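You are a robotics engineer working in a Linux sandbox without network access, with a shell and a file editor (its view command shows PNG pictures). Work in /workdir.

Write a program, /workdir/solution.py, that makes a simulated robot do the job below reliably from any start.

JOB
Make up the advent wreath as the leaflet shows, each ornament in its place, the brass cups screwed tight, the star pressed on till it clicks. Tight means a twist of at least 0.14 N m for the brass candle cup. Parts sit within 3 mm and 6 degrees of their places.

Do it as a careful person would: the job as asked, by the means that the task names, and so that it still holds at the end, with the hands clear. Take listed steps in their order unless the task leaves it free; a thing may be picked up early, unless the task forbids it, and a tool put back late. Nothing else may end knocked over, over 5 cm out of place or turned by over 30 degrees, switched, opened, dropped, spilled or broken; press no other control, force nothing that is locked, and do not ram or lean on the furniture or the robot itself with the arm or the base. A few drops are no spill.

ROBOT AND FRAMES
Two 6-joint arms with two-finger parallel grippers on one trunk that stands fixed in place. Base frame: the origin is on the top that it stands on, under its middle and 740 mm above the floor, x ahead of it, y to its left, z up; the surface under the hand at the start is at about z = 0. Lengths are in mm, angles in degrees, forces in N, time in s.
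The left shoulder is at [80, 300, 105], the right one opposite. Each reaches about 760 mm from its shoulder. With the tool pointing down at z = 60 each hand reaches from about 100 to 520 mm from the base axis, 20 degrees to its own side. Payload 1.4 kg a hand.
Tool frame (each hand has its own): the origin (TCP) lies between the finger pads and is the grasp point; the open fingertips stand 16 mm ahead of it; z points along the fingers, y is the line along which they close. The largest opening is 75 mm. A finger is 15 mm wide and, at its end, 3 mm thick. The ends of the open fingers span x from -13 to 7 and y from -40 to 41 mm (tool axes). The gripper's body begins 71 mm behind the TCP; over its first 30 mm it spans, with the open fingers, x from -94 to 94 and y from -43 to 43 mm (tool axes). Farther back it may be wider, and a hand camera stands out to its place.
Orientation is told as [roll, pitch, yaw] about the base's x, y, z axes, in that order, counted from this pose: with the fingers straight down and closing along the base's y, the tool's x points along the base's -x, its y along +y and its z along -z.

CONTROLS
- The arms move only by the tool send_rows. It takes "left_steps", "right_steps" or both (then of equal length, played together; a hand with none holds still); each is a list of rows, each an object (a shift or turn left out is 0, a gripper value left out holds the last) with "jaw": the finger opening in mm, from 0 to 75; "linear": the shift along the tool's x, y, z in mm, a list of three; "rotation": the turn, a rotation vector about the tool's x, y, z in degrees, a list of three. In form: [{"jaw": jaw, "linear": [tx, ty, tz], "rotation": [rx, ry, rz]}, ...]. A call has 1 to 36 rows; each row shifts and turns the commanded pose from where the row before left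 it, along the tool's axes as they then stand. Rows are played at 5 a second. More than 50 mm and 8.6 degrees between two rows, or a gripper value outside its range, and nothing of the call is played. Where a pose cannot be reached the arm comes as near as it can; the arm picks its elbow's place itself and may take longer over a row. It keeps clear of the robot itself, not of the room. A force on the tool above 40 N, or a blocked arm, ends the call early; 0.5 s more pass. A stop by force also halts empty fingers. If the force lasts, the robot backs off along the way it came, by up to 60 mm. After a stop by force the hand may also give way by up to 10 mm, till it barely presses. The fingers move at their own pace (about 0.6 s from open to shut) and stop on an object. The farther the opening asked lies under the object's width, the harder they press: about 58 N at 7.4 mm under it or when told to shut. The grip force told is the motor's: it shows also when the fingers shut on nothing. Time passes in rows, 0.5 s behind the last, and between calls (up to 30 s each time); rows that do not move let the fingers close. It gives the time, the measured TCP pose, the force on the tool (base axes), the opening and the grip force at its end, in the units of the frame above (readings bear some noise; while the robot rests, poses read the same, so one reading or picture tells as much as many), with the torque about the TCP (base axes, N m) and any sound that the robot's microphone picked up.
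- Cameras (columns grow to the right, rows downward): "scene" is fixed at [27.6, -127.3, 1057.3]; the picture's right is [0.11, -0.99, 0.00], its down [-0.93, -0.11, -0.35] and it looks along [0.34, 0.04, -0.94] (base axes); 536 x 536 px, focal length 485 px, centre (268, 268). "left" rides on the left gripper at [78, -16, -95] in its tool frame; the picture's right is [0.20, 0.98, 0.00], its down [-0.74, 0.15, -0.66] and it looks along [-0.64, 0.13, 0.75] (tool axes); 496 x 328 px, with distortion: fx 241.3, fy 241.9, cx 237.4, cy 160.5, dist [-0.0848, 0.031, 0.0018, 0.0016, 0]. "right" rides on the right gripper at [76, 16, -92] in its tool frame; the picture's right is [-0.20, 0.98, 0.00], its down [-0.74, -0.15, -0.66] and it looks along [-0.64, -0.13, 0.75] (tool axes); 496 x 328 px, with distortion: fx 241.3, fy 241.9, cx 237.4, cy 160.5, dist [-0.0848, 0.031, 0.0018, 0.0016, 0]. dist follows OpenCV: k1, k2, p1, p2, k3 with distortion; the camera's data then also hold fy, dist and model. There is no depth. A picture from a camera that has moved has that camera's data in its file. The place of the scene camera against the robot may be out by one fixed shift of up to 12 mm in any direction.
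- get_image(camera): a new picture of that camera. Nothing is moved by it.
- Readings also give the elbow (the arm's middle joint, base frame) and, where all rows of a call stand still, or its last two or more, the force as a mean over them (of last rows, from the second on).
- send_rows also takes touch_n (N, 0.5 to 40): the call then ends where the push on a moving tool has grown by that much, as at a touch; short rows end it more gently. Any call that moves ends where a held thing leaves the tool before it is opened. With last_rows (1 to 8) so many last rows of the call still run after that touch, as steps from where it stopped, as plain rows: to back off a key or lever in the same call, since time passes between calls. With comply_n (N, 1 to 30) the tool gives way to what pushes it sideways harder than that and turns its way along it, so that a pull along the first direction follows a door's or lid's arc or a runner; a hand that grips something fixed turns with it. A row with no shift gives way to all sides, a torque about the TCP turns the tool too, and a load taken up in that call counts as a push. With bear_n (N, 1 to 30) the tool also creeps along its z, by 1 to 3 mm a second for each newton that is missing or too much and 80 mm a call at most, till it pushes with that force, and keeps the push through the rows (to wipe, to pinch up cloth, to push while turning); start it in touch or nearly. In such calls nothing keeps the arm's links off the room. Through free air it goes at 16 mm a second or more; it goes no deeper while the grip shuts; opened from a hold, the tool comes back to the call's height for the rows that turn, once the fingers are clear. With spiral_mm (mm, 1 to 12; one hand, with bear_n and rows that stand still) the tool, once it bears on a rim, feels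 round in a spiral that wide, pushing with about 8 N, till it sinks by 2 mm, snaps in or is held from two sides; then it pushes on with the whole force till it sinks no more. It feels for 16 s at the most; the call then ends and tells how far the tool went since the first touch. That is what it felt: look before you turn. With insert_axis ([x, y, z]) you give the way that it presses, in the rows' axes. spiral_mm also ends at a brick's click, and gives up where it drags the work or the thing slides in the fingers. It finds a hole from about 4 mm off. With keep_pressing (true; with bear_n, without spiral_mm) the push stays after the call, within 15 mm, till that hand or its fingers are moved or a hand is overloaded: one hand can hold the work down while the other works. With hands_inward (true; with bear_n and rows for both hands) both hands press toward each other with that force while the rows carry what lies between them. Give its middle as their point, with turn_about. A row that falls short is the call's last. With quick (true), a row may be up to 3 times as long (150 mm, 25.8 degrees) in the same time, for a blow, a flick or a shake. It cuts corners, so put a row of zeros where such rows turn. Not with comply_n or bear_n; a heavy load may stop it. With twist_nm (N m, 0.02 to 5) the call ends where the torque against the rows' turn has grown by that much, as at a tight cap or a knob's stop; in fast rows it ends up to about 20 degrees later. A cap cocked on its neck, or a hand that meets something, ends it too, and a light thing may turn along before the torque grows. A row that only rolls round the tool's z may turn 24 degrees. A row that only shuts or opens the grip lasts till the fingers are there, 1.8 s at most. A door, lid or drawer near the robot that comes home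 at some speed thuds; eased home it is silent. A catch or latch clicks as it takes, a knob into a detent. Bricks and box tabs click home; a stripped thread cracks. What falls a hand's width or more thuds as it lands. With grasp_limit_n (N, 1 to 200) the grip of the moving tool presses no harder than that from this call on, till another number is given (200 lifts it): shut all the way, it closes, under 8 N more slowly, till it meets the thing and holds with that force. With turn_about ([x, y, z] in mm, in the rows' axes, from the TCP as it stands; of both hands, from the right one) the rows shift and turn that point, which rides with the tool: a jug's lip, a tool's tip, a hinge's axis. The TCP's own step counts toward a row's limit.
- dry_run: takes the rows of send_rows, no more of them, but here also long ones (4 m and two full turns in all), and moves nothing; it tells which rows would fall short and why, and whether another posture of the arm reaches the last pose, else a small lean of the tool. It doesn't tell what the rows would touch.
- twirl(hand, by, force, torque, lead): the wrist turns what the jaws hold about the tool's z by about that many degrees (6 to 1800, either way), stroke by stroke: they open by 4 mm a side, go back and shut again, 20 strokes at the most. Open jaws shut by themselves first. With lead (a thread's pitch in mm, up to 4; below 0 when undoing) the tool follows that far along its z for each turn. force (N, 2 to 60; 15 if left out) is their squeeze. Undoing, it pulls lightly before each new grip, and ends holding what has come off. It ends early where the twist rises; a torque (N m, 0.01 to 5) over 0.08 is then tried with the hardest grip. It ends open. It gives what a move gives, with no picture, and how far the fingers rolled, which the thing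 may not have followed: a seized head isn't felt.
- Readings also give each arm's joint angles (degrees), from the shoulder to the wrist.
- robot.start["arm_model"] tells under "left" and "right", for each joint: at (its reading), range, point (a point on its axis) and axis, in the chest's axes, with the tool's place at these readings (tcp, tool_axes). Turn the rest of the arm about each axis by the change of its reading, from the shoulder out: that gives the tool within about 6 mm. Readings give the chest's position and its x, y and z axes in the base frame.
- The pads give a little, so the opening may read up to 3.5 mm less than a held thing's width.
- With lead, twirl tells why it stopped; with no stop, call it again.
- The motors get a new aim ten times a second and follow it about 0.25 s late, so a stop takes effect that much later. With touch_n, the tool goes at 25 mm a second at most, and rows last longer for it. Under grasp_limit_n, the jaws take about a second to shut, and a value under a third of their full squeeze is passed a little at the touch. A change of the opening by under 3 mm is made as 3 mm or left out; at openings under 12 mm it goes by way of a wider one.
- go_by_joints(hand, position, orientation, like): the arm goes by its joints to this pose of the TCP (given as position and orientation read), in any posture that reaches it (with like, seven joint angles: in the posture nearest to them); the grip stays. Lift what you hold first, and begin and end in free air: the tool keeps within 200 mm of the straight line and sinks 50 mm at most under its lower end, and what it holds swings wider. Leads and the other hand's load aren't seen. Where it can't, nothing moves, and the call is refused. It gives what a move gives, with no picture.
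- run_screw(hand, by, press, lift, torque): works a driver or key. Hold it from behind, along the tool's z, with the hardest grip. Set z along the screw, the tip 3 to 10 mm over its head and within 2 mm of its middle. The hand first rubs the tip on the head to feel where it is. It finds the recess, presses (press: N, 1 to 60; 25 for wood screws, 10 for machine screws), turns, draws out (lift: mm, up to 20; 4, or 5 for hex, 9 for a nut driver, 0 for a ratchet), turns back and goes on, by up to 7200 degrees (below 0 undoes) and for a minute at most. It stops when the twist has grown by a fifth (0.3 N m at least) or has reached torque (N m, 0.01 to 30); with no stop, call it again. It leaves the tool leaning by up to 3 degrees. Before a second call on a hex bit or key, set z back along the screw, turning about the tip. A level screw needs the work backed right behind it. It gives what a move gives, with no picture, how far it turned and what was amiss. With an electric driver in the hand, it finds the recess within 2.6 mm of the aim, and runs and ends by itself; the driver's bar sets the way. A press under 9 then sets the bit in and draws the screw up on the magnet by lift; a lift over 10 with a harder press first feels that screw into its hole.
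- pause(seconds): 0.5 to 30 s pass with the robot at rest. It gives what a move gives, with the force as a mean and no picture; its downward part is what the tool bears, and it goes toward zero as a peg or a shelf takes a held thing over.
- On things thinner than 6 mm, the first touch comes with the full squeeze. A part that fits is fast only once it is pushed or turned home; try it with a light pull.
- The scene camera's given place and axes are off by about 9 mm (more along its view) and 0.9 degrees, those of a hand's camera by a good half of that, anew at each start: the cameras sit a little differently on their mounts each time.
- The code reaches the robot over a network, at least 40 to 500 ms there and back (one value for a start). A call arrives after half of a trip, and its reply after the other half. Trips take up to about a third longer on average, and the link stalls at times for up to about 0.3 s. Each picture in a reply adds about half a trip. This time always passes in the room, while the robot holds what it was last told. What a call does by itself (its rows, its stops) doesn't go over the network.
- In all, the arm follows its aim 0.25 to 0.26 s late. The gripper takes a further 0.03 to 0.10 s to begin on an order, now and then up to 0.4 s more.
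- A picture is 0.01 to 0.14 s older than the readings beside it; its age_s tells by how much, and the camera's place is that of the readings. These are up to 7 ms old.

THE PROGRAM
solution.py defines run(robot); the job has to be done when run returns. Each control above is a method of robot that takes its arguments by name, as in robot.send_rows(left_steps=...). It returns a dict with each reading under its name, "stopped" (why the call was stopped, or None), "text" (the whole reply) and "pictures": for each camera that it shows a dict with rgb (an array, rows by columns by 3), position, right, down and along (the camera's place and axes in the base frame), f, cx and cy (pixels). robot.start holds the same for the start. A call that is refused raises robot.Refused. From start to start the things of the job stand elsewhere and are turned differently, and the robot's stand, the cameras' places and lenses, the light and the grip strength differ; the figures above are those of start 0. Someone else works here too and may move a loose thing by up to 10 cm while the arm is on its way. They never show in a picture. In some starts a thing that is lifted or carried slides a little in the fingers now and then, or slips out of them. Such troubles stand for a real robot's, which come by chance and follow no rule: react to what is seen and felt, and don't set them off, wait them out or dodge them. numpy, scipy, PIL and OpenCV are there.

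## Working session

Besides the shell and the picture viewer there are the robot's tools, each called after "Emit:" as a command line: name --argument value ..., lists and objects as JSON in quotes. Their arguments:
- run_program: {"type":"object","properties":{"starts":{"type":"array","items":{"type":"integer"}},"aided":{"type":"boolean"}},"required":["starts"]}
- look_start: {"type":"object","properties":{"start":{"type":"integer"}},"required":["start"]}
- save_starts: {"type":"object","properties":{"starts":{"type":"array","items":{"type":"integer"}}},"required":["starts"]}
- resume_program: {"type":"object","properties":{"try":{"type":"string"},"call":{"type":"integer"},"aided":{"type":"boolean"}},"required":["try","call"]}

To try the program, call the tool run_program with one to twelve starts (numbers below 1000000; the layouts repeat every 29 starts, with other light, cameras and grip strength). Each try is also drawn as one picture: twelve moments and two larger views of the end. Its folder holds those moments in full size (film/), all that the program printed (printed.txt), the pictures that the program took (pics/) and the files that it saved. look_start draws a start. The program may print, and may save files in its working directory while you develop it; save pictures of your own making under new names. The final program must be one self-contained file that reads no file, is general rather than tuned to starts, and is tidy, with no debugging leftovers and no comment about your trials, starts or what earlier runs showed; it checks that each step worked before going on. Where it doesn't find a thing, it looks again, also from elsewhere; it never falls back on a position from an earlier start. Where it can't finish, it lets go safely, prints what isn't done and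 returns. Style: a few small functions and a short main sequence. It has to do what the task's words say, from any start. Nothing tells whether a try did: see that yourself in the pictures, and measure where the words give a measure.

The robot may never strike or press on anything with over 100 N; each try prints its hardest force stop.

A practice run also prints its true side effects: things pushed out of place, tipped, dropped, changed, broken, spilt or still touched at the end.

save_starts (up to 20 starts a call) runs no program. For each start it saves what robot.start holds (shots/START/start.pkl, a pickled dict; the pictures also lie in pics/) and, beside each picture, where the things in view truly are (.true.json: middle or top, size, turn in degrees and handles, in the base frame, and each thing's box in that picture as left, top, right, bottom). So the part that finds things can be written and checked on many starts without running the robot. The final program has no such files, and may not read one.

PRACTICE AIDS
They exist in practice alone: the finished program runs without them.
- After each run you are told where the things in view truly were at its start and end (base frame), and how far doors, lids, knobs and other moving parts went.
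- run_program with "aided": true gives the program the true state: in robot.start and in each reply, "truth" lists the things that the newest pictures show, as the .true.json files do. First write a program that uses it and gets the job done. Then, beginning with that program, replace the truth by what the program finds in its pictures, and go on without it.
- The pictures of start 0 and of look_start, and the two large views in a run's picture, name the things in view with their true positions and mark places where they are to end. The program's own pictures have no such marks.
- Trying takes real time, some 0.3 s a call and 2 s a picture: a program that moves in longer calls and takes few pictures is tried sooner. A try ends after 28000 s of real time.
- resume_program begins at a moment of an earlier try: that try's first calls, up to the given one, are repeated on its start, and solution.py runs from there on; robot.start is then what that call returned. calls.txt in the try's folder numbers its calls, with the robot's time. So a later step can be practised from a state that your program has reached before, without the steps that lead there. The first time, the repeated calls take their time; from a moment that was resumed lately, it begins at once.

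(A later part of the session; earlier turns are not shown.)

```bash
cd /workdir; cat src/c_wreath.py src/d_shapes.py
```

```text
from b_arm import *
# ---------------------------------------------------------------- the wreath as a landmark

WREATH_TOP, WREATH_RADIUS, PITCH_RADIUS, STUD_HEIGHT = 34., 116., 74., 7.
IS_STUD = np.array([0, 1, 0, 1, 0, 1, 0, 1, 0])
SEATS = np.vstack([spin(2, 45. * np.arange(8)) @ [PITCH_RADIUS, 0, 0], [0, 0, 0]])   # 0 is opposite the bow
MARKS = SEATS + np.outer(IS_STUD, UP) * STUD_HEIGHT / 2
FINGERTIPS = np.array([[4.3, -39., 15.1], [4.3, 39., 15.1]])   # apexes of the open fingers in the pictures
USUAL_FLEX = np.array([0, 0.6, 0.6, 2.5, 8, 0])   # degrees per metre of lever
# How far an arm may differ from its drawing: joint offsets, flex, camera place and turn, base place and tilt.
SPREADS = np.r_[1, 1, 1.2, 3, 3, 3, 0.1, 0.6, 2, 2, 1.8, 3, 5, 5, 6, 0.4, 0.4, 0.4, 9, 4, 3, 0.4, 0.35]


def wreath_pose(x, y, yaw):
    return np.array([x, y, WREATH_TOP]), spin(2, yaw)


def find_marks(rgb):
    """Small dark holes and brass studs on a bright ground, as rows of column, row, brassiness."""
    blue = cv2.GaussianBlur(rgb[..., 2].astype(np.float32), (0, 0), 0.6)
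    ground = cv2.morphologyEx(blue, cv2.MORPH_CLOSE, cv2.getStructuringElement(cv2.MORPH_ELLIPSE, (35, 35)))
    count, labels, stats, _ = cv2.connectedComponentsWithStats((blue < 0.6 * ground).astype(np.uint8))
    marks = []
    for i in range(1, count):
        x, y, w, h, area = stats[i]
        inside = min(x, y, rgb.shape[1] - x - w, rgb.shape[0] - y - h) >= 4
        if not (inside and 6 <= area <= 900 and area > 0.5 * w * h and max(w, h) < 4.5 * min(w, h)):
            continue
        box = np.s_[y - 4:y + h + 4, x - 4:x + w + 4]
        spot = labels[box] == i
        near = ndimage.binary_dilation(spot, iterations=2)
        ring = ndimage.binary_dilation(spot, iterations=4) & ~near
        dim, bright = np.percentile(blue[box][ring], [5, 50])
        if dim < 0.75 * bright or bright < 70:
            continue
        weight = np.clip((0.9 * bright - blue[box]) / max(0.9 * bright - np.median(blue[box][spot]), 1), 0, 1) * near
        weight[ndimage.binary_erosion(ndimage.binary_fill_holes(spot))] = 1
        row, column = ndimage.center_of_mass(weight + 1e-6 * spot)
        tint = rgb[box][spot].mean(0) / rgb[box][ring].mean(0)
        marks.append((column + x - 4, row + y - 4, np.clip(tint[0] / tint[2] - 1, 0, 0.6)))
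    return np.array(marks, float).reshape(-1, 3)


def match_marks(view, yaw, leeway):
    """Finds the pattern of holes and studs anywhere in a view. Gives its rough x, y and yaw, or None."""
    marks = find_marks(view.rgb)
    points = view.on_level(marks[:, :2], WREATH_TOP + 1) if len(marks) else np.zeros((0, 3))
    near = norm(points - view.pose[0]) < 600
    marks, seen = marks[near], points[near, 0] + 1j * points[near, 1]
    model = (MARKS[:, 0] + 1j * MARKS[:, 1]) * np.exp(1j * np.radians(yaw))
    best, found = 5.4, None
    for (i, j), (a, b) in itertools.product(itertools.combinations(range(len(seen)), 2), itertools.permutations(range(9), 2)):
        factor = (model[a] - model[b]) / (seen[i] - seen[j])
        if not (0.7 < abs(factor) < 1.4 and abs(cmath.phase(factor)) <= np.radians(leeway)):
            continue
        miss = abs(((seen - seen[i]) * factor + model[a])[:, None] - model)
        ids = np.flatnonzero(miss.min(0) < 14)
        matched = marks[miss.argmin(0)[ids]]
        score = (1 - (miss.min(0)[ids] / 14) ** 2).sum() + 2 * (matched[:, 2] - matched[:, 2].mean()) @ IS_STUD[ids]
        if score > best and len(ids) > 4:
            middle = seen[i] - model[a] / factor
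            best, found = score, (middle.real, middle.imag, yaw - np.angle(factor, deg=True))
            view.marks = ids, matched[:, :2]
    return found


def find_fingertips(views):
    """Pixels of the two open fingertips, from the dark shape that all views share."""
    grey = np.percentile([cv2.cvtColor(v.rgb, cv2.COLOR_RGB2GRAY) for v in views], 80, axis=0).astype(np.float32)
    view, mount = views[0], views[0].arm.mount
    pixels = view.project(FINGERTIPS, mount)
    tips = []
    for (u, v), ahead in zip(pixels.astype(int), unit(view.project(FINGERTIPS + UP, mount) - pixels)):
        patch = cv2.resize(grey[v - 32:v + 40, u - 36:u + 36], None, fx=4, fy=4, interpolation=cv2.INTER_CUBIC)
        labels, _ = ndimage.label(patch < np.percentile(patch, [4, 70]).mean())
        finger = np.argwhere(labels == np.bincount(labels[-1], minlength=2)[1:].argmax() + 1)[:, ::-1]
        finger = (finger + 0.5) / 4 - 0.5 + [u - 36, v - 32]
        tips.append(finger[finger @ ahead > (finger @ ahead).max() - 3].mean(0))
    return np.array(tips)


def calibrate(arms, views, guess, ties=np.zeros((0, 4))):
    """Fits the arms' bases, joint offsets, flex and camera mounts, and the wreath, to the marks seen. Gives x, y, yaw.

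    Ties are further points that views have marked after the wreath's: x, y, z and how sure the z is.
    """
    seen, weights = np.zeros((len(views), 9 + len(ties), 2)), np.zeros((len(views), 9 + len(ties), 1))
    for i, (ids, pixels) in enumerate(view.marks for view in views):
        seen[i, ids], weights[i, ids, 0] = pixels, np.where(ids < 9, 1 / 0.25, 1 / 0.6)
    joints = np.array([view.joints for view in views])
    bends = levers(joints)
    groups = [[i for i, view in enumerate(views) if view.arm is arm] for arm in arms]
    cuts = np.cumsum([3, len(SPREADS) * len(arms), 3 * len(views)])

    def model(arm, own):
        place, axes = nominal_mount(arm.sign)
        base = arm.read_base[0] + own[18:21], turn([own[21] + 0.28 * arm.sign, own[22] - 0.87, 0])
        return own[:6], own[6:12] + USUAL_FLEX, (place + own[12:15], turn(own[15:18]) @ axes), base

    def misses(x):
        wreath, owns, play, moves = (a.reshape(-1, n) for a, n in zip(np.split(x, cuts), (3, len(SPREADS), 3, 3)))
        points = np.vstack([put(wreath_pose(*wreath[0]), MARKS), ties[:, :3] + moves])
        out = [play / 0.6, owns / SPREADS, moves / 30, moves[:, 2] / ties[:, 3]]
        for arm, own, group in zip(arms, owns, groups):
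            offsets, flex, mount, base = model(arm, own)
            cameras = shifted(compose(forward(base, (joints + offsets + flex * bends)[group]), mount), play[group])
            out.append((views[group[0]].project(points, cameras) - seen[group]) * weights[group])
            if arm.tips is not None:
                out.append((views[group[0]].project(FINGERTIPS, mount) - arm.tips) / 0.5)
        return np.concatenate([part.ravel() for part in out])

    x = np.r_[guess, np.zeros(cuts[-1] + 3 * len(ties) - 3)]
    for slack in (99, 99, 30, 10, 4, 3, 3, 3):
        now = misses(x)
        trust = 1 / np.hypot(1, now / slack)
        slopes = np.stack([misses(x + step) - now for step in np.eye(len(x)) * 0.001], 1) * trust[:, None] / 0.001
        x -= np.linalg.solve(slopes.T @ slopes + 1e-6 * np.eye(len(x)), slopes.T @ (now * trust))
    for arm, own in zip(arms, x[3:cuts[1]].reshape(len(arms), -1)):
        arm.offsets, arm.flex, arm.mount, arm.base = model(arm, own)
    for view in views:
        view.pose = compose(forward(view.arm.base, view.joints + view.arm.error(view.joints)), view.arm.mount)
    calibrate.rms = np.sqrt(np.mean(misses(x) ** 2))  #DEV
    return x[:3]


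def viewing_pose(arm, target, yaw, lean, side, distance):
    """The tool pose (or a stack) that shows a point in the part of the picture clear of the fingers."""
    sight = np.multiply.outer(distance, unit([-0.42, 0.1 * arm.sign, 0.9]))
    return compose((target, tool_axes(yaw, lean, side)), (-sight - arm.mount[0], LEVEL))
from c_wreath import *
# ---------------------------------------------------------------- shapes and colours of the parts


def lathe(*rings):
    """Corner points of a convex body of revolution, from (height, radius) pairs."""
    around = spin(2, np.arange(0, 360, 15.))[:, :, 0]
    return np.vstack([around * radius + height * UP for height, radius in rings])


def ball(height, radius):
    return lathe(*[(height + radius * np.sin(a), radius * np.cos(a)) for a in np.radians(np.arange(-90, 91, 15))])


def block(x, y, z):
    return np.array(list(itertools.product(x, y, z)), float)


def star_points(height, outer, inner, half):
    """The five arms of the star, which stands in the x-z plane."""
    outline = [spin(1, 36. * k) @ (UP * (inner if k % 2 else outer)) + height * UP for k in range(10)]
    arms = [[outline[k - 1], outline[k], outline[k + 1], outline[(k + 5) % 10]] for k in range(0, 10, 2)]
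    return [np.vstack([np.array(arm) + [0, y, 0] for y in (-half, half)]) for arm in arms]


STEM = [("wood", lathe((0, 3), (1, 4), (17.6, 4)), 0), ("green", lathe((17.6, 8), (25.6, 8)), 0)]
# Each part is a list of convex pieces: colour, corner points above the part's foot, roughness.
SHAPES = {
    "cup": [("gold", lathe((0, 12), (9, 12)), 0), ("gold", lathe((9, 19), (10.2, 19)), 0),
            ("gold", lathe((10.2, 13.5), (29.7, 13.3), (30, 13)), 0)],
    "candle": [("red", lathe((0, 10.5), (89, 10.5), (100, 1)), 0)],
    "fir": [("wood", lathe((0, 4.5), (1, 5.5), (17.6, 5.5)), 0), ("wood", lathe((17.6, 10.7), (28, 10.7)), 0),
            ("green", lathe((28.2, 22), (30.2, 23), (48, 12.6)), 0), ("green", lathe((48, 17.8), (50, 17.8), (67.5, 9.9)), 0),
            ("green", lathe((67.5, 12.8), (69.5, 12.8), (87.3, 6.9)), 0), ("green", lathe((87.3, 7.9), (106, 6.5)), 0),
            ("wood", lathe((106, 2.5), (113, 2.5), (114, 1.5)), 0)],
    "star": [("gold", lathe((0, 7), (10, 7)), 0)] + [("gold", arm, 0) for arm in star_points(18, 18, 8.5, 4)],
    "blue": STEM + [("blue", ball(41, 15), 0)],
    "gold": STEM + [("gold", ball(41, 15), 0)],
    "cone": STEM + [("cone", lathe((25, 9), (29, 14), (37, 16), (46, 14)), 1.2), ("snow", lathe((46, 14), (55, 10), (61, 5)), 0)],
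    "rose": STEM + [("pink", lathe((26, 8), (33, 13.5), (41, 17.5), (45, 15), (48, 8)), 2)],
    "candle board": [("grey", block((-85, 85), (-110, 110), (0, 8)), 0), ("grey", block((16, 64), (-100, 100), (8, 26)), 0)],
    "trimmings board": [("grey", block((-85, 85), (-110, 110), (0, 8)), 0), ("grey", block((-56, -24), (-100, 100), (8, 26)), 0),
                        ("grey", block((19, 61), (19, 61), (8, 26)), 0), ("grey", block((38, 42), (-42, -38), (8, 15)), 0)],
}
Kind = collections.namedtuple("Kind", "count colour core tilts")   # core: height of its middle; tilts: how it can rest
KINDS = {
    "cup": Kind(4, "gold", 15, (0, 30, 52, 106, 180)),
    "candle": Kind(4, "red", 50, (0, 90)),
    "fir": Kind(1, "green", 50, (0, 103)),
    "star": Kind(1, "gold", 17, (0, 97)),
    "blue": Kind(1, "blue", 41, (0, 73)),
    "gold": Kind(1, "gold", 41, (0, 73)),
    "cone": Kind(1, "cone", 38, (0, 73)),
    "rose": Kind(1, "pink", 39, (0, 73)),
}


class Part:
    """A thing of the job. Its pose is that of its foot; below floor it is sunk in a hole."""

    def __init__(self, kind, pose, floor=-99.):
        self.kind, self.pose, self.floor = kind, pose, floor
        self.shape = SHAPES[kind]
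        self.seat = None

    @property
    def core(self):
        return put(self.pose, KINDS[self.kind].core * UP)

    @property
    def tilt(self):
        return angle(self.pose[1][:, 2], UP)

    def at(self, pose):
        return Part(self.kind, pose, self.floor)


def grown(mask, by):
    return cv2.dilate(mask.astype(np.uint8), cv2.getStructuringElement(cv2.MORPH_ELLIPSE, (2 * by + 1,) * 2)) > 0


def cone_mask(brown, dark):
    """The pine cone shows as brown specks among dark and white ones: this gives their hull."""
    mask = np.zeros(brown.shape, np.uint8)
    groups, _ = ndimage.label(grown(brown, 3))
    for i, box in enumerate(ndimage.find_objects(groups), 1):
        specks = (groups[box] == i) & brown[box]
        if specks.sum() >= 12 and max(specks.shape) < 140:
            near = grown((groups == i) & brown, max(specks.shape) // 4 + 2)
            cv2.fillConvexPoly(mask, cv2.convexHull(cv2.findNonZero((near & (dark | brown)).astype(np.uint8))), 1)
    return mask > 0


def colour_masks(view):
    """Where each of the parts' colours shows in a view; "plain" is where bright ground shows."""
    if view.masks is None:
        rgb = view.rgb.astype(np.float32)
        high, low = rgb.max(2), rgb.min(2)
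        greys = rgb[(high - low < 0.22 * high) & (high > 90) & (high < 250)]
        view.balance = np.float32(0.6 / (np.median(greys, axis=0) if len(greys) else np.full(3, 150)))
        hue, sat, val = cv2.split(cv2.cvtColor(cv2.GaussianBlur(rgb * view.balance, (0, 0), 0.6), cv2.COLOR_RGB2HSV))
        hue = wrap(hue - 120) + 120
        warm = (hue > 17) & (hue < 58)
        brass = grown(ndimage.binary_opening(warm & (sat > 0.52) & (val > 0.24), iterations=1), 12)
        view.masks = masks = {
            "gold": brass & warm & ((sat > 0.52) & (val > 0.05) | (val > 0.88) & (sat > 0.2)),
            "red": (hue > -12) & (hue < 8) & (sat > 0.4) & (val > 0.12),
            "pink": (hue > -35) & (hue < -4) & (sat > 0.22) & (sat < 0.62) & (val > 0.1),
            "blue": (hue > 205) & (hue < 245) & (sat > 0.42) & (val > 0.15),
            "green": (hue > 95) & (hue < 170) & (sat > 0.25) & (val > 0.06),
        }
        coloured = grown(ndimage.binary_opening(np.any(list(masks.values()), axis=0)), 2)
        free = ~coloured & (view.covered == 0)
        masks["cone"] = cone_mask(free & (hue > -5) & (hue < 42) & (sat > 0.2) & (val < 0.25), free & (val < 0.3))
        masks["wood"] = warm & (sat > 0.2) & (sat < 0.62) & (val > 0.15)
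        masks["plain"] = ~np.any(list(masks.values()), axis=0) & (val > 0.3)
    return view.masks


def hulls(view, part):
    """For each piece above the floor: colour, roughness, and its outline's corners in the room and in the picture."""
    for colour, points, rough in part.shape:
        points = put(part.pose, points)
        if points[:, 2].max() > part.floor + 1:
            points[:, 2] = np.maximum(points[:, 2], part.floor)
            pixels = view.project(points)
            corners = cv2.convexHull(pixels.astype(np.float32), returnPoints=False)[:, 0]
            yield colour, rough, points[corners], pixels[corners]


def paint(canvas, pixels, value=1):
    cv2.fillConvexPoly(canvas, (pixels * 8).round().astype(np.int32), value, cv2.LINE_8, 3)


def scale_at(view, point):
    return view.focal[0] / max((point - view.pose[0]) @ view.pose[1][:, 2], 30)


def unhidden(view, part, others):
    """The view, with what other parts hide of this part or blur with it counted as covered."""
    colour_masks(view)
    hidden = np.zeros_like(view.covered)
    sight = part.core - view.pose[0]
    for other in others:
        if other is not part and other.pose is not None and angle(other.core - view.pose[0], sight) < 45:
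            nearer = norm((other.core - view.pose[0])[:2]) < norm(sight[:2]) + 15
            for colour, _, _, pixels in hulls(view, other):
                if nearer or colour == KINDS[part.kind].colour:
                    paint(hidden, pixels)
    view = copy.copy(view)
    view.covered = view.covered | grown(hidden, 2)
    return view


def outward(pixels):
    sides = np.roll(pixels, -1, axis=0) - pixels
    return unit(np.c_[sides[:, 1], -sides[:, 0]]), norm(sides)


def outline(view, part):
    """Evenly spread points of each piece's silhouette: colour, roughness, points, pixels and outward normals."""
    pieces = list(hulls(view, part))
    sides = [outward(piece[3]) for piece in pieces]
    for i, ((colour, rough, points, _), (normals, lengths)) in enumerate(zip(pieces, sides)):
        ends = np.cumsum(lengths)
        along = np.linspace(0, ends[-1], int(np.clip(ends[-1] / 1.5, 8, 150)), endpoint=False)
        side = np.minimum(np.searchsorted(ends, along, side="right"), len(ends) - 1)
        share = (1 - (ends[side] - along) / np.maximum(lengths[side], 1e-6))[:, None]
        spots = points[side] * (1 - share) + np.roll(points, -1, axis=0)[side] * share
        at = view.project(spots)
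        free = view.sees(at, 4) & (spots[:, 2] > part.floor + 1.5)
        for j, (other, (other_normals, _)) in enumerate(zip(pieces, sides)):
            if j != i:
                free &= ((at + normals[side]) @ other_normals.T - (other[3] * other_normals).sum(1)).max(1) > 0.5
        if free.any() and colour != "snow":
            yield colour, rough, spots[free], at[free], normals[side][free]


def sample(image, pixels):
    pixels = pixels.astype(np.float32)
    return cv2.remap(image, pixels[..., 0], pixels[..., 1], cv2.INTER_LINEAR, borderMode=cv2.BORDER_REPLICATE)


def find_edges(view, colour, pixels, normals, reach):
    """How far along each normal the colour ends, to a fraction of a pixel; NaN where it is not seen to."""
    steps = np.arange(-reach - 2, reach + 2.1, 1.)
    inside = sample(colour_masks(view)[colour].view(np.uint8), pixels[:, None] + normals[:, None] * steps[:, None]) > 0
    ends = inside[:, :-3] & inside[:, 1:-2] & ~inside[:, 2:-1] & ~inside[:, 3:]
    places = steps[1:-2] + 0.5
    shift = places[np.where(ends, abs(places), 99).argmin(1)]
    line = pixels[:, None] + normals[:, None] * (shift[:, None] + np.arange(-2.75, 3, 0.5))[..., None]
    good = ends.any(1) & view.sees(line[:, 2:-2], 1).all(1)
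    if colour != "cone":
        colours = (sample(view.rgb, line) * view.balance) ** 2.2
        contrast = colours[:, :2].mean(1) - colours[:, -2:].mean(1)
        share = np.einsum("nkc,nc->nk", colours - colours[:, -2:].mean(1, keepdims=True), contrast)
        share = np.clip((share / np.maximum(norm(contrast) ** 2, 1e-6)[:, None] - 0.5) * 1.6 + 0.5, 0, 1)
        good &= norm(contrast) > 0.01
        shift += share.sum(1) * 0.5 - 3
    return np.where(good, shift, np.nan)


def edge_points(view, part, reach):
    """Silhouette points with the edges found within reach (mm) of them: points, pixels, normals, spreads."""
    found = [np.zeros((0, 8))]
    scale = scale_at(view, part.core)
    for colour, rough, points, pixels, normals in outline(view, part):
        shift = find_edges(view, colour, pixels, normals, max(2, round(max(reach, 2 * rough) * scale)))
        spread = np.full(len(points), 0.7 + 3 * rough * scale)
        found.append(np.c_[points, pixels + normals * shift[:, None], normals, spread][~np.isnan(shift)])
    return np.split(np.vstack(found), [3, 5, 7], axis=1)


def edge_misses(view, part, reach):
    """A function that tells how badly the part's silhouette lies on the edges, for a motion of part or camera."""
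    points, pixels, normals, spread = edge_points(view, part, reach)
    points, slack = put(inverse(part.pose), points), max(reach * scale_at(view, part.core), 2)

    def gaps(pose, camera):
        return ((view.project(put(pose, points), camera) - pixels) * normals).sum(1)

    weights = min(1, 3 / slack) / np.hypot(spread[:, 0], gaps(part.pose, view.pose) * 2 / slack)
    return lambda pose=part.pose, camera=view.pose: without_bloom(gaps(pose, camera), weights)


def refine(misses, pose, about):
    """One Gauss-Newton step on a pose, turning it about a point; misses(pose) gives the residuals."""
    def moved(step):
        R = turn(step[3:])
        return about + R @ (pose[0] - about) + step[:3], R @ pose[1]

    now = misses(pose)
    slopes = np.stack([(misses(moved(step)) - now) / 0.01 for step in np.eye(6) * 0.01], 1)
    return moved(-np.linalg.solve(slopes.T @ slopes + 1e-3 * np.eye(6), slopes.T @ now))


def fit_part(views, part, prior, reaches=(8, 6, 4, 3, 2, 1.5, 1.5)):
    """The part, moved until its silhouette lies on the edges in the views."""
    for reach in reaches:
        edges = [edge_misses(view, part, reach) for view in views]
        part = part.at(refine(lambda at: np.concatenate([prior(at)] + [misses(at) for misses in edges]), part.pose, part.core))
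    return part


def without_bloom(gaps, weights, bloom=0.25):
    """Weighted gaps, less the share that an outline seen a little too fat or thin accounts for."""
    total = weights @ weights + 1e-9
    return weights * (gaps - (1 - 1 / np.sqrt(1 + total * bloom ** 2)) * (weights ** 2 @ gaps) / total)


def near_pose(pose, shift, tilt, twist=30., about=0.):
    """A prior that holds a pose near this one, at a point of its axis; shift may differ by axis."""
    def prior(at):
        return np.r_[(put(at, about * UP) - put(pose, about * UP)) / shift, turn_of(pose[1].T @ at[1]) / [tilt, tilt, twist]]
    return prior


def likeness(views, part):
    """From 0 to 1, how well the part at its pose explains the colours there and next to it."""
    right = wrong = 0.
    shown = []
    for view in views:
        masks, scale = colour_masks(view), scale_at(view, part.core)
        pieces = list(hulls(view, part))
        rim = int(5 * scale) + 1
        corners = np.vstack([piece[3] for piece in pieces])
        low = np.clip(corners.min(0).astype(int) - rim, 0, view.rgb.shape[1::-1])
        high = np.clip(corners.max(0).astype(int) + rim + 2, 0, view.rgb.shape[1::-1])
        if (high > low).all():
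            box = np.s_[low[1]:high[1], low[0]:high[0]]
            body, free = np.zeros((high - low)[::-1], np.uint8), view.covered[box] == 0
            for piece in pieces:
                paint(body, piece[3] - low, 1 + (piece[0] == "snow"))
            own, inside, free = masks[KINDS[part.kind].colour][box] & free, body > 0, free & (body < 2)
            fitting = np.any([masks[colour][box] for colour in {piece[0] for piece in pieces} - {"snow"}], axis=0)
            right += (inside & fitting & free).sum() / scale
            wrong += ((inside & masks["plain"][box] & free).sum() + (own & grown(body, rim) & ~inside).sum()) / scale
            shown.append((inside & own).sum() / max(inside.sum(), 1))
    return right / (right + wrong + 1) * min(1, sum(shown) / min(len(views), 2.5) / 0.45) if shown else 0.
```

```bash
cd /workdir; cat src/e_plan.py src/f_site.py src/g_find.py
```

```text
from d_shapes import *
# ---------------------------------------------------------------- keeping clear

TRAVEL_GAP = 25.


def solid(pose, half, radius):
    """A box with its upright edges rounded off; with no length and width it is a cylinder."""
    return np.r_[pose[0], pose[1].ravel(), half, radius]


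def part_solids(part):
    solids = []
    for colour, points, _ in part.shape:
        low, high = points.min(0), points.max(0)
        half = (high - low) / 2
        radius = 0.5 if colour == "grey" else half[:2].min()
        solids.append(solid(compose(part.pose, ((low + high) / 2, LEVEL)), half - [radius, radius, 0], radius))
    return solids


def part_balls(part):
    """Balls that fill out a part, in its own frame."""
    balls = []
    for _, points, _ in part.shape:
        radius, low, high = abs(points[:, :2]).max(), points[:, 2].min(), points[:, 2].max()
        inset = min(0.7 * radius, (high - low) / 2)
        balls += [(0, 0, z, radius) for z in np.linspace(low + inset, high - inset, int((high - low) / (radius + 3)) + 1)]
    return np.array(balls)


def rod(a, b, radius):
    return solid(((a + b) / 2, swing(UP, b - a)), (0, 0, norm(b - a) / 2 + 0.7 * radius), radius)


def clearance(balls, solids):
    """The least gap between each set of balls (x, y, z, radius) and the solids."""
    axes = solids[:, 3:12].reshape(-1, 3, 3).astype(np.float32)
    middles = np.einsum("mi,mij->jm", solids[:, :3], axes).astype(np.float32)
    half, radius = solids[:, 12:15].T.astype(np.float32), solids[:, 15].astype(np.float32)
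    balls = balls.astype(np.float32)
    x, y, z = (abs(balls[..., :3] @ axes[:, :, k].T - middles[k]) - half[k] for k in range(3))
    across = np.sqrt(np.maximum(x, 0) ** 2 + np.maximum(y, 0) ** 2) - radius
    gap = np.sqrt(np.maximum(across, 0) ** 2 + np.maximum(z, 0) ** 2) + np.minimum(np.maximum(across, z), 0)
    return (gap.min(-1) - balls[..., 3]).min(-1)


def finger_balls(jaw):
    balls = []
    for z in (14.5, 7, -1, -10, -20, -32, -45, -59):
        front = np.interp(z, [-70, -41, -1, 16], [-75, -47, -16, -3])
        r = np.interp(z, [-49, -13, 16], [12, 3.5, 1.5])
        for x in np.linspace(front + r, 6.5 - r, int((6.5 - front) / (8 + r)) + 2):
            balls += [(x, side * (jaw / 2 + r), z, r) for side in (-1, 1)]
    return np.array(balls)


def body_balls(sign):
    """The gripper's body, the wrist and the camera on its bracket."""
    balls = [(x, y, -81, 16) for x in np.linspace(-79, -7, 5) for y in np.linspace(-32, 32, 4)]
    balls += [(x, y, z, 4) for x in (-90, 4) for y in (-42, 42) for z in (-72, -97)]
    balls += [(-44, 0, z, 36) for z in (-118, -142, -166)]
    balls += [(x, y * sign, z, r) for x, y, z, r in ((86, -17, -104, 25), (58, -12, -116, 17), (34, -8, -120, 17),
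                                                     (10, -4, -122, 17))]
    return np.array(balls)


def carried(balls, poses):
    """Balls of the tool's frame at each of these tool poses."""
    points = balls[:, :3] @ np.swapaxes(poses[1], -1, -2) + poses[0][..., None, :]
    return np.concatenate([points, np.broadcast_to(balls[:, 3:], points.shape[:-1] + (1,))], -1)


def strung(a, b, count, radius):
    points = np.linspace(a, b, count, axis=-2)
    return np.concatenate([points, np.full(points.shape[:-1] + (1,), radius)], -1)


def arm_solids(arm):
    elbow, hinge, wrist, tool = links(arm.base, arm.q)
    hand = [solid(compose(tool, (np.array(at), LEVEL)), half, 15) for at, half in
            (((-43, 0, -45), (45, 55, 70)), ((60, 0, -110), (45, 25, 35)))]
    return hand + [rod(arm.root * [1, 1, 0], arm.root, 60), rod(arm.root, elbow, 55), rod(elbow, hinge, 60),
                   rod(hinge, wrist, 55), rod(wrist, tool[0] - 100 * tool[1][:, 2], 55)]


def arm_gap(arm, postures, solids, jaw, floor=0., load=None):
    """How far the arm, with a load of balls in its hand, stays from the solids, the floor and itself."""
    elbow, hinge, wrist, tools = links(arm.base, postures)
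    fingers = carried(finger_balls(jaw), tools)
    body = carried(body_balls(arm.sign) if load is None else np.vstack([body_balls(arm.sign), load]), tools)
    limbs = np.concatenate([strung(elbow, hinge, 7, 50), strung(hinge, wrist, 2, 42)], -2)
    hand = np.concatenate([fingers, body], -2)
    upper = strung(np.broadcast_to(arm.root, elbow.shape), elbow, 7, 38)
    own = norm(hand[..., None, :3] - upper[..., None, :, :3]).min(-1) - hand[..., 3] - 38
    foot = np.array([rod(arm.root * [1, 1, 0], arm.root - 10 * UP, 48)])
    return np.min([clearance(np.concatenate([hand, limbs, upper[..., 3:, :]], -2), solids), clearance(hand, foot),
                   own.min(-1), (fingers[..., 2] - fingers[..., 3]).min(-1) - floor + 10,
                   (body[..., 2] - body[..., 3]).min(-1) - floor], axis=0)


def waypoints(arm, ends, count):
    """Postures to pass through: above the two ends, folded up, and scattered in between."""
    chance = np.random.default_rng(count)
    folded = [np.r_[q[0], HOME[1:4], q[4:] * share] for q in ends for share in (0, 1)]
    raised = [q + np.array([0, -1, more, -more / 2, 0, 0]) * by for q in ends for by in (5, 10, 20, 35)
              for more in (-0.7, 0, 0.7)]
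    anchors = np.array(list(ends) + folded)
    mixed = chance.dirichlet(np.full(len(anchors), 0.3), count) @ anchors
    return np.vstack([folded, raised, mixed + chance.normal(0, [10, 10, 12, 15, 15, 20], (count, 6))])


def route(arm, goal, gap):
    """A clear way of postures from here to the goal; gap(postures) tells how clear they are."""
    ends = np.array([arm.q, goal])
    end_places, end_gaps = forward(arm.base, ends)[0], gap(ends)

    def clear(postures):
        away = norm(forward(arm.base, postures)[0][:, None] - end_places)
        return gap(postures) > np.minimum((end_gaps - 2 + 0.2 * away).min(1), TRAVEL_GAP)

    for count in (20, 150):
        nodes = waypoints(arm, ends, count)
        nodes = np.vstack([ends, nodes[clear(nodes) & (arm.room(nodes) > 3)]])
        cost = norm((nodes[:, None] - nodes) * [1, 1, 1, 0.5, 0.5, 0.3]) + 8
        legs = {}
        for _ in range(2 * count):
            towards, chain = dijkstra(cost, indices=1, return_predecessors=True)[1], [0]
            while chain[-1] not in (1, -9999):
                chain.append(towards[chain[-1]])
            if chain[-1] != 1:
                break
            for a, b in zip(chain, chain[1:]):
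                if (a, b) not in legs:
                    legs[a, b] = arm.sweep(nodes[a], nodes[b])
                    if not clear(np.linspace(nodes[a], nodes[b], 2 * len(legs[a, b]) + 1)[1:-1]).all():
                        cost[a, b] = cost[b, a] = np.inf
                        break
            else:
                return np.vstack([np.vstack([legs[leg], legs[leg][-1:]]) for leg in zip(chain, chain[1:])])
    raise Trouble(f"no clear way for the {arm.side} arm")


def room_solids(wreath):
    """The wreath's base and what stands round the work place, which is laid out about the wreath."""
    middle = wreath[0] * [1, 1, 0]
    boxes = (([0, 1050, 0], (2000, 490, 2000), LEVEL), ([0, -1100, 0], (2000, 495, 2000), LEVEL),
             ([880, 0, 0], (495, 2000, 2000), LEVEL), ([256, 0, 126], (25, 265, 140), spin(1, 18)))
    return [solid((middle + 17 * UP, LEVEL), (0, 0, 17), WREATH_RADIUS + 2), solid((0 * UP, LEVEL), (0, 0, 60), 60),
            solid((0 * UP, LEVEL), (0, 0, 1200), 35)] + [solid((middle + at, R), half, 5) for at, half, R in boxes]


def wreath_viewpoints(arm, view, wreath, gap, count=9):
    """Postures as unlike each other as can be, each of which shows most of the wreath's marks."""
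    chance = np.random.default_rng(0)
    yaw, lean, side, x, y, z = chance.uniform([-100, -5, -25, -140, -140, 150], [100, 50, 25, 140, 140, 300], (6000, 6)).T
    tools = wreath[0] * [1, 1, 0] + np.c_[x, y, z], tool_axes(bearing(wreath[0] - arm.root) + yaw, lean, side)
    postures = arm.joints(tools)
    shown = view.sees(view.project(MARKS @ wreath[1].T + wreath[0], compose(tools, arm.mount)), 12).sum(1)
    cameras = compose(tools, arm.mount)[0] - wreath[0]
    postures = postures[(shown >= 8) & (arm.room(postures) > 5) & (norm(cameras) < 370) & (unit(cameras)[:, 2] > 0.65)][:250]
    postures = postures[gap(postures) > TRAVEL_GAP]
    chosen = [arm.q]
    for _ in range(count):
        chosen.append(postures[norm((postures[:, None] - chosen) * [3, 2, 1.5, 0.7, 1, 0.6]).min(1).argmax()])
    return sorted(chosen[1:], key=lambda q: q[5])


def learn_arms(arms):
    """Finds the wreath and calibrates both arms on it. Gives its x, y and yaw, and the views."""
    wreath, views = np.array([320., 0., 0.]), []
    for arm in arms:
        arm.follow(np.vstack([up := arm.line((arm.pose[0] + 70 * UP, tool_axes(0, 20))), arm.sweep(up[-1], HOME)]), jaw=75)
    for arm, other in (arms, arms[::-1]):
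        for target in ([wreath[0], wreath[1]], [300, 110 * arm.sign], [300, -110 * arm.sign], [420, 0], [200, 0]):
            target = np.r_[target, WREATH_TOP]
            arm.follow(arm.sweep(arm.q, arm.joints(viewing_pose(arm, target, bearing(target - arm.root), 22, 0, 340))))
            view = arm.look()
            found = match_marks(view, wreath[2], 45)
            if found:
                break
        else:
            raise Trouble("the wreath is not to be seen")
        own = [view]
        wreath = calibrate([arm], own, found)
        unseen = solid((np.array([600., 0, 0]), LEVEL), (480, 900, 122), 5)
        solids = np.array(room_solids(wreath_pose(*wreath)) + arm_solids(other) + [unseen])
        gap = lambda q: arm_gap(arm, q, solids, 75)
        for q in wreath_viewpoints(arm, view, wreath_pose(*wreath), gap):
            arm.follow(route(arm, q, gap), still=1)
            view = arm.look()
            if match_marks(view, wreath[2], 20):
                own.append(view)
        arm.follow(route(arm, HOME, gap))
        views += own
    wreath = calibrate(arms, views, wreath)
    for arm in arms:
        arm.tips = find_fingertips([view for view in views if view.arm is arm])
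    return calibrate(arms, views, wreath), views
from e_plan import *
from hook import say  #DEV
# ---------------------------------------------------------------- the work place


class Site:
    """What is known of the work place: the arms, the wreath, the boards and the parts."""

    def __init__(self, robot):
        self.arms = [Arm(robot, "left"), Arm(robot, "right")]
        self.wreath = wreath_pose(*learn_arms(self.arms))
        self.parts, self.boards = [], []

    def note(self, *words):  #DEV
        say(*words)  #DEV

    def missing(self):
        return [kind for kind in KINDS if sum(part.kind == kind for part in self.parts) < KINDS[kind].count]

    def level(self, point):
        """The height of the table, board, rail or wreath under a point."""
        solids = np.array(room_solids(self.wreath)[:1] + [s for board in self.boards for s in part_solids(board)])
        return next((z for z in (WREATH_TOP, 26., 8.) if clearance(np.array([[*point[:2], z - 1, 0]]), solids) < 0), 0.)

    def other(self, arm):
        return self.arms[arm is self.arms[0]]


def viewpoints(arm, targets, near, far, count):
    """Scattered postures from which the arm's camera looks at one of the targets, and the camera's poses."""
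    chance = np.random.default_rng(count)
    aims = targets[chance.integers(len(targets), size=count)]
    yaw, lean, side, distance = chance.uniform([-115, -25, -25, near], [115, 45, 25, far], (count, 4)).T
    postures = arm.joints(viewing_pose(arm, aims, bearing(aims - arm.root) + yaw, lean, side, distance))
    postures = postures[arm.room(postures) > 4]
    return postures, compose(forward(arm.base, postures), arm.mount)


def survey_postures(arm, cells, gap, count):
    """A few postures that between them show each cell of the table from several sides."""
    postures, cameras = viewpoints(arm, cells, 260, 420, 3000)
    clear = gap(postures) > TRAVEL_GAP
    postures, cameras = postures[clear], (cameras[0][clear], cameras[1][clear])
    sights = cameras[0][:, None] - cells
    worth = arm.blind.sees(arm.blind.project(cells, cameras), 18) * np.clip(unit(sights)[..., 2] * 5 - 2.5, 0, 1)
    worth *= np.minimum(330 / norm(sights), 1) ** 2
    chosen = []
    for _ in range(count):
        chosen.append(worth.sum(1).argmax())
        alike = (unit(sights) * unit(sights[chosen[-1]])).sum(-1) > np.cos(np.radians(22))
        worth *= np.where(worth[chosen[-1]] > 0, np.where(alike, 0.15, 0.45), 1)
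    order = [arm.q]
    left = list(postures[chosen])
    while left:
        order.append(left.pop(np.argmin([norm(q - order[-1]) for q in left])))
    return order[1:]


def table_cells(site, step):
    x, y = np.mgrid[-250:240:step, -530:540:step].reshape(2, -1)
    cells = np.c_[x, y, 0 * x] + site.wreath[0] * [1, 1, 0.6]
    return cells[cells[:, 0] > 110]


def survey_views(site, arm, cells, count):
    unseen = solid((np.array([600., 0, 0]), LEVEL), (480, 900, 122), 5)
    solids = np.array(room_solids(site.wreath) + arm_solids(site.other(arm)) + [unseen])
    gap = lambda q: arm_gap(arm, q, solids, 75)
    views = []
    for q in survey_postures(arm, cells, gap, count):
        arm.follow(route(arm, q, gap), jaw=75, still=1)
        views.append(arm.look())
    arm.follow(route(arm, HOME, gap))
    return views
from f_site import *
# ---------------------------------------------------------------- finding the things


def find_board(site, views, sign):
    """The board on one side of the wreath: a rectangle darker and bluer than the table."""
    x, y = np.mgrid[-190:230:2, 90:510:2]
    ground = np.stack([x, y * sign, 0 * x], -1) + site.wreath[0] * [1, 1, 0] + 8 * UP
    layers = []
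    for view in views:
        masks, pixels = colour_masks(view), view.project(ground)
        rgb = np.log(sample(view.rgb, pixels) * view.balance + 0.01)
        plain = view.sees(pixels, 2) & (sample(masks["plain"].view(np.uint8), pixels) > 0)
        layers.append(np.ma.array(np.minimum(rgb @ [2.5, 0.5, -2], -0.3), mask=~plain))
    shade = np.ma.median(np.ma.stack(layers), axis=0)
    shade = shade.filled(np.ma.median(shade)).astype(np.float32)
    best = -np.inf
    offsets = np.stack(np.mgrid[-140:141:2, -140:141:2], -1)
    for yaw in np.arange(-30, 30.1, 1.5):
        out = (abs((offsets * [1, sign]) @ spin(2, yaw)[:2, :2]) - [85, 110]).max(-1)
        frame = np.where(abs(out) < 8, np.sign(out), 0)
        frame[frame < 0] *= (frame > 0).sum() / (frame < 0).sum()
        match = cv2.filter2D(shade, -1, frame.astype(np.float32))[40:-40, 50:-50]
        if match.max() > best:
            i, j = np.unravel_index(match.argmax(), match.shape)
            best, pose = match.max(), (ground[i + 40, j + 50] * [1, 1, 0], spin(2, yaw))
    return Part("candle board" if sign > 0 else "trimmings board", pose)


def colour_votes(views, cells, colours):
    """For each colour, the points above the cells that show it in several views and the ground in hardly any."""
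    low, high = cells.min(0) - 18, cells.max(0) + 18
    grid = np.stack(np.meshgrid(np.arange(low[0], high[0], 5), np.arange(low[1], high[1], 5), np.arange(5, 105, 7.),
                                indexing="ij"), -1)
    votes = {colour: np.zeros(grid.shape[:-1], np.float32) for colour in [*colours, "plain"]}
    for view in views:
        pixels = view.project(grid)
        seen = view.sees(pixels)
        column, row = pixels[seen].round().astype(int).T
        for colour, count in votes.items():
            count[seen] += colour_masks(view)[colour][row, column]
    return grid, {colour: np.where((votes[colour] >= 2) & (votes[colour] >= 3 * votes["plain"]), votes[colour], 0)
                  for colour in colours}


def best_views(views, point, count=5):
    showing = [view for view in views if view.sees(view.project(point), 10)]
    return sorted(showing, key=lambda view: norm(view.pose[0] - point))[:count]


def resting(kind, tilt, heading, point, level):
    """A part at rest on a level, with its core over a point."""
    R = spin(2, heading) @ spin(0, tilt)
    lowest = min((points @ R[2]).min() for _, points, _ in SHAPES[kind])
    return Part(kind, (np.r_[(point - R[:, 2] * KINDS[kind].core)[:2], level - lowest], R))


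def guesses(site, kind, point):
    """The ways in which a part can stand or lie at a point."""
    level = site.level(point)
    out = [resting(kind, tilt, heading, point, level) for tilt in KINDS[kind].tilts
           for heading in (range(0, 360, 15) if tilt % 180 or kind == "star" else [0])]
    if level > 20 and kind not in ("cup", "star"):
        out.append(Part(kind, (np.r_[point[:2], level - 18], LEVEL), level))
    return out


def settled(views, guess, shift=8., reaches=(8, 6, 4, 3, 2, 1.5, 1.5)):
    """A resting part fitted to the views. What stands nearly upright stands upright."""
    core = KINDS[guess.kind].core
    stands = guess.tilt < 1 and guess.kind != "cup"
    part = fit_part(views, guess, near_pose(guess.pose, [shift, shift, 4], 0.5 if stands else 12, about=core), reaches)
    if part.tilt < 9:
        R = swing(part.pose[1][:, 2], UP) @ part.pose[1]
        part.pose = part.core - core * UP, R
    return part


def star_turns(star):
    """The five poses in which the star's points look the same."""
    middle = put(star.pose, 18 * UP)
    turns = [star.pose[1] @ spin(1, 72. * k) for k in range(5)]
    return [star.at((middle - 18 * R[:, 2], R)) for R in turns]


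def identify(site, views, kinds, point):
    """The kind and pose that best explain what the views show at a point, with the likeness."""
    views = [unhidden(view, Part(kinds[0], (point - KINDS[kinds[0]].core * UP, LEVEL)), site.parts)
             for view in best_views(views, point)]
    rank = lambda parts: sorted(((likeness(views, part), part) for part in parts), key=lambda pair: -pair[0])
    tried = [guess for kind in kinds for _, guess in rank(guesses(site, kind, point))[:2]]
    tried += [guess for kind in kinds for guess in guesses(site, kind, point)[::-1] if guess.tilt < 1 and kind != "star"]
    score, part = rank(settled(views, guess) for guess in tried)[0]
    if part.kind == "star" and part.tilt > 9:
        score, part = rank(settled(views, guess, 3, (3, 2, 1.5)) for guess in star_turns(part))[0]
    return score, part


def find_parts(site, views, cells):
    """Adds the parts that are still unaccounted for and show above the cells."""
    grid, votes = colour_votes(views, cells, {KINDS[kind].colour for kind in site.missing()})
    away = norm((grid - site.wreath[0])[..., :2])
    ruled_out = (away < WREATH_RADIUS + 4) & (grid[..., 2] < 40) | (norm(grid - put(site.wreath, [-122, 0, -12])) < 32)
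    ruled_out |= clearance(np.concatenate([grid, 0 * grid[..., :1]], -1)[..., None, :], np.array(room_solids(site.wreath)[1:])) < 5
    for colour, weight in votes.items():
        weight[ruled_out] = 0
        points, weight = grid[weight > 0], weight[weight > 0]
        for _ in range(10):
            kinds = [kind for kind in site.missing() if KINDS[kind].colour == colour]
            known = [solid for part in site.parts if part.pose is not None for solid in part_solids(part)]
            if known and len(points):
                keep = clearance(np.c_[points, 0 * weight][:, None], np.array(known)) > 8
                points, weight = points[keep], weight[keep]
            if not kinds or weight.sum() < 15:
                break
            tree = KDTree(points)
            point = points[np.argmax([weight[near].sum() for near in tree.query_ball_point(points, 13)])]
            for _ in range(3):
                near = tree.query_ball_point(point, 22)
                point = np.average(points[near], axis=0, weights=weight[near])
            score, part = identify(site, views, kinds, point)
            site.note("found", colour, point, part.kind, round(score, 2), part.pose[0], round(part.tilt))  #DEV
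            if score > 0.5:
                site.parts.append(part)
                part.score = score  #DEV
            keep = norm(points - point) > 18
            points, weight = points[keep], weight[keep]


def tie_in(site, marked, views):
    """Calibrates again with the parts found as further marks, so that it holds away from the wreath too."""
    ties = []
    for view in views:
        view.marks = np.zeros(0, int), np.zeros((0, 2))
    for part in site.parts:
        level = site.level(part.core)
        height = KINDS[part.kind].core + (level - 18 if level > 20 else level)
        ties.append([*part.core[:2], height, 2] if part.tilt < 1 else [*part.core, 10])
        for view in best_views(views, part.core, 9):
            clear = [unhidden(view, part, site.parts)]
            seen = fit_part(clear, part, near_pose(part.pose, 3, 0.1, 0.1), (8, 5, 3, 2))
            if likeness(clear, seen) > 0.7 and len(edge_points(clear[0], seen, 2)[0]) > 25:
                view.marks = np.r_[view.marks[0], 8 + len(ties)], np.vstack([view.marks[1], view.project(seen.core)])
    guess = *site.wreath[0][:2], bearing(site.wreath[1][:, 0])
    site.wreath = wreath_pose(*calibrate(site.arms, marked + views, guess, np.array(ties).reshape(-1, 4)))
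```

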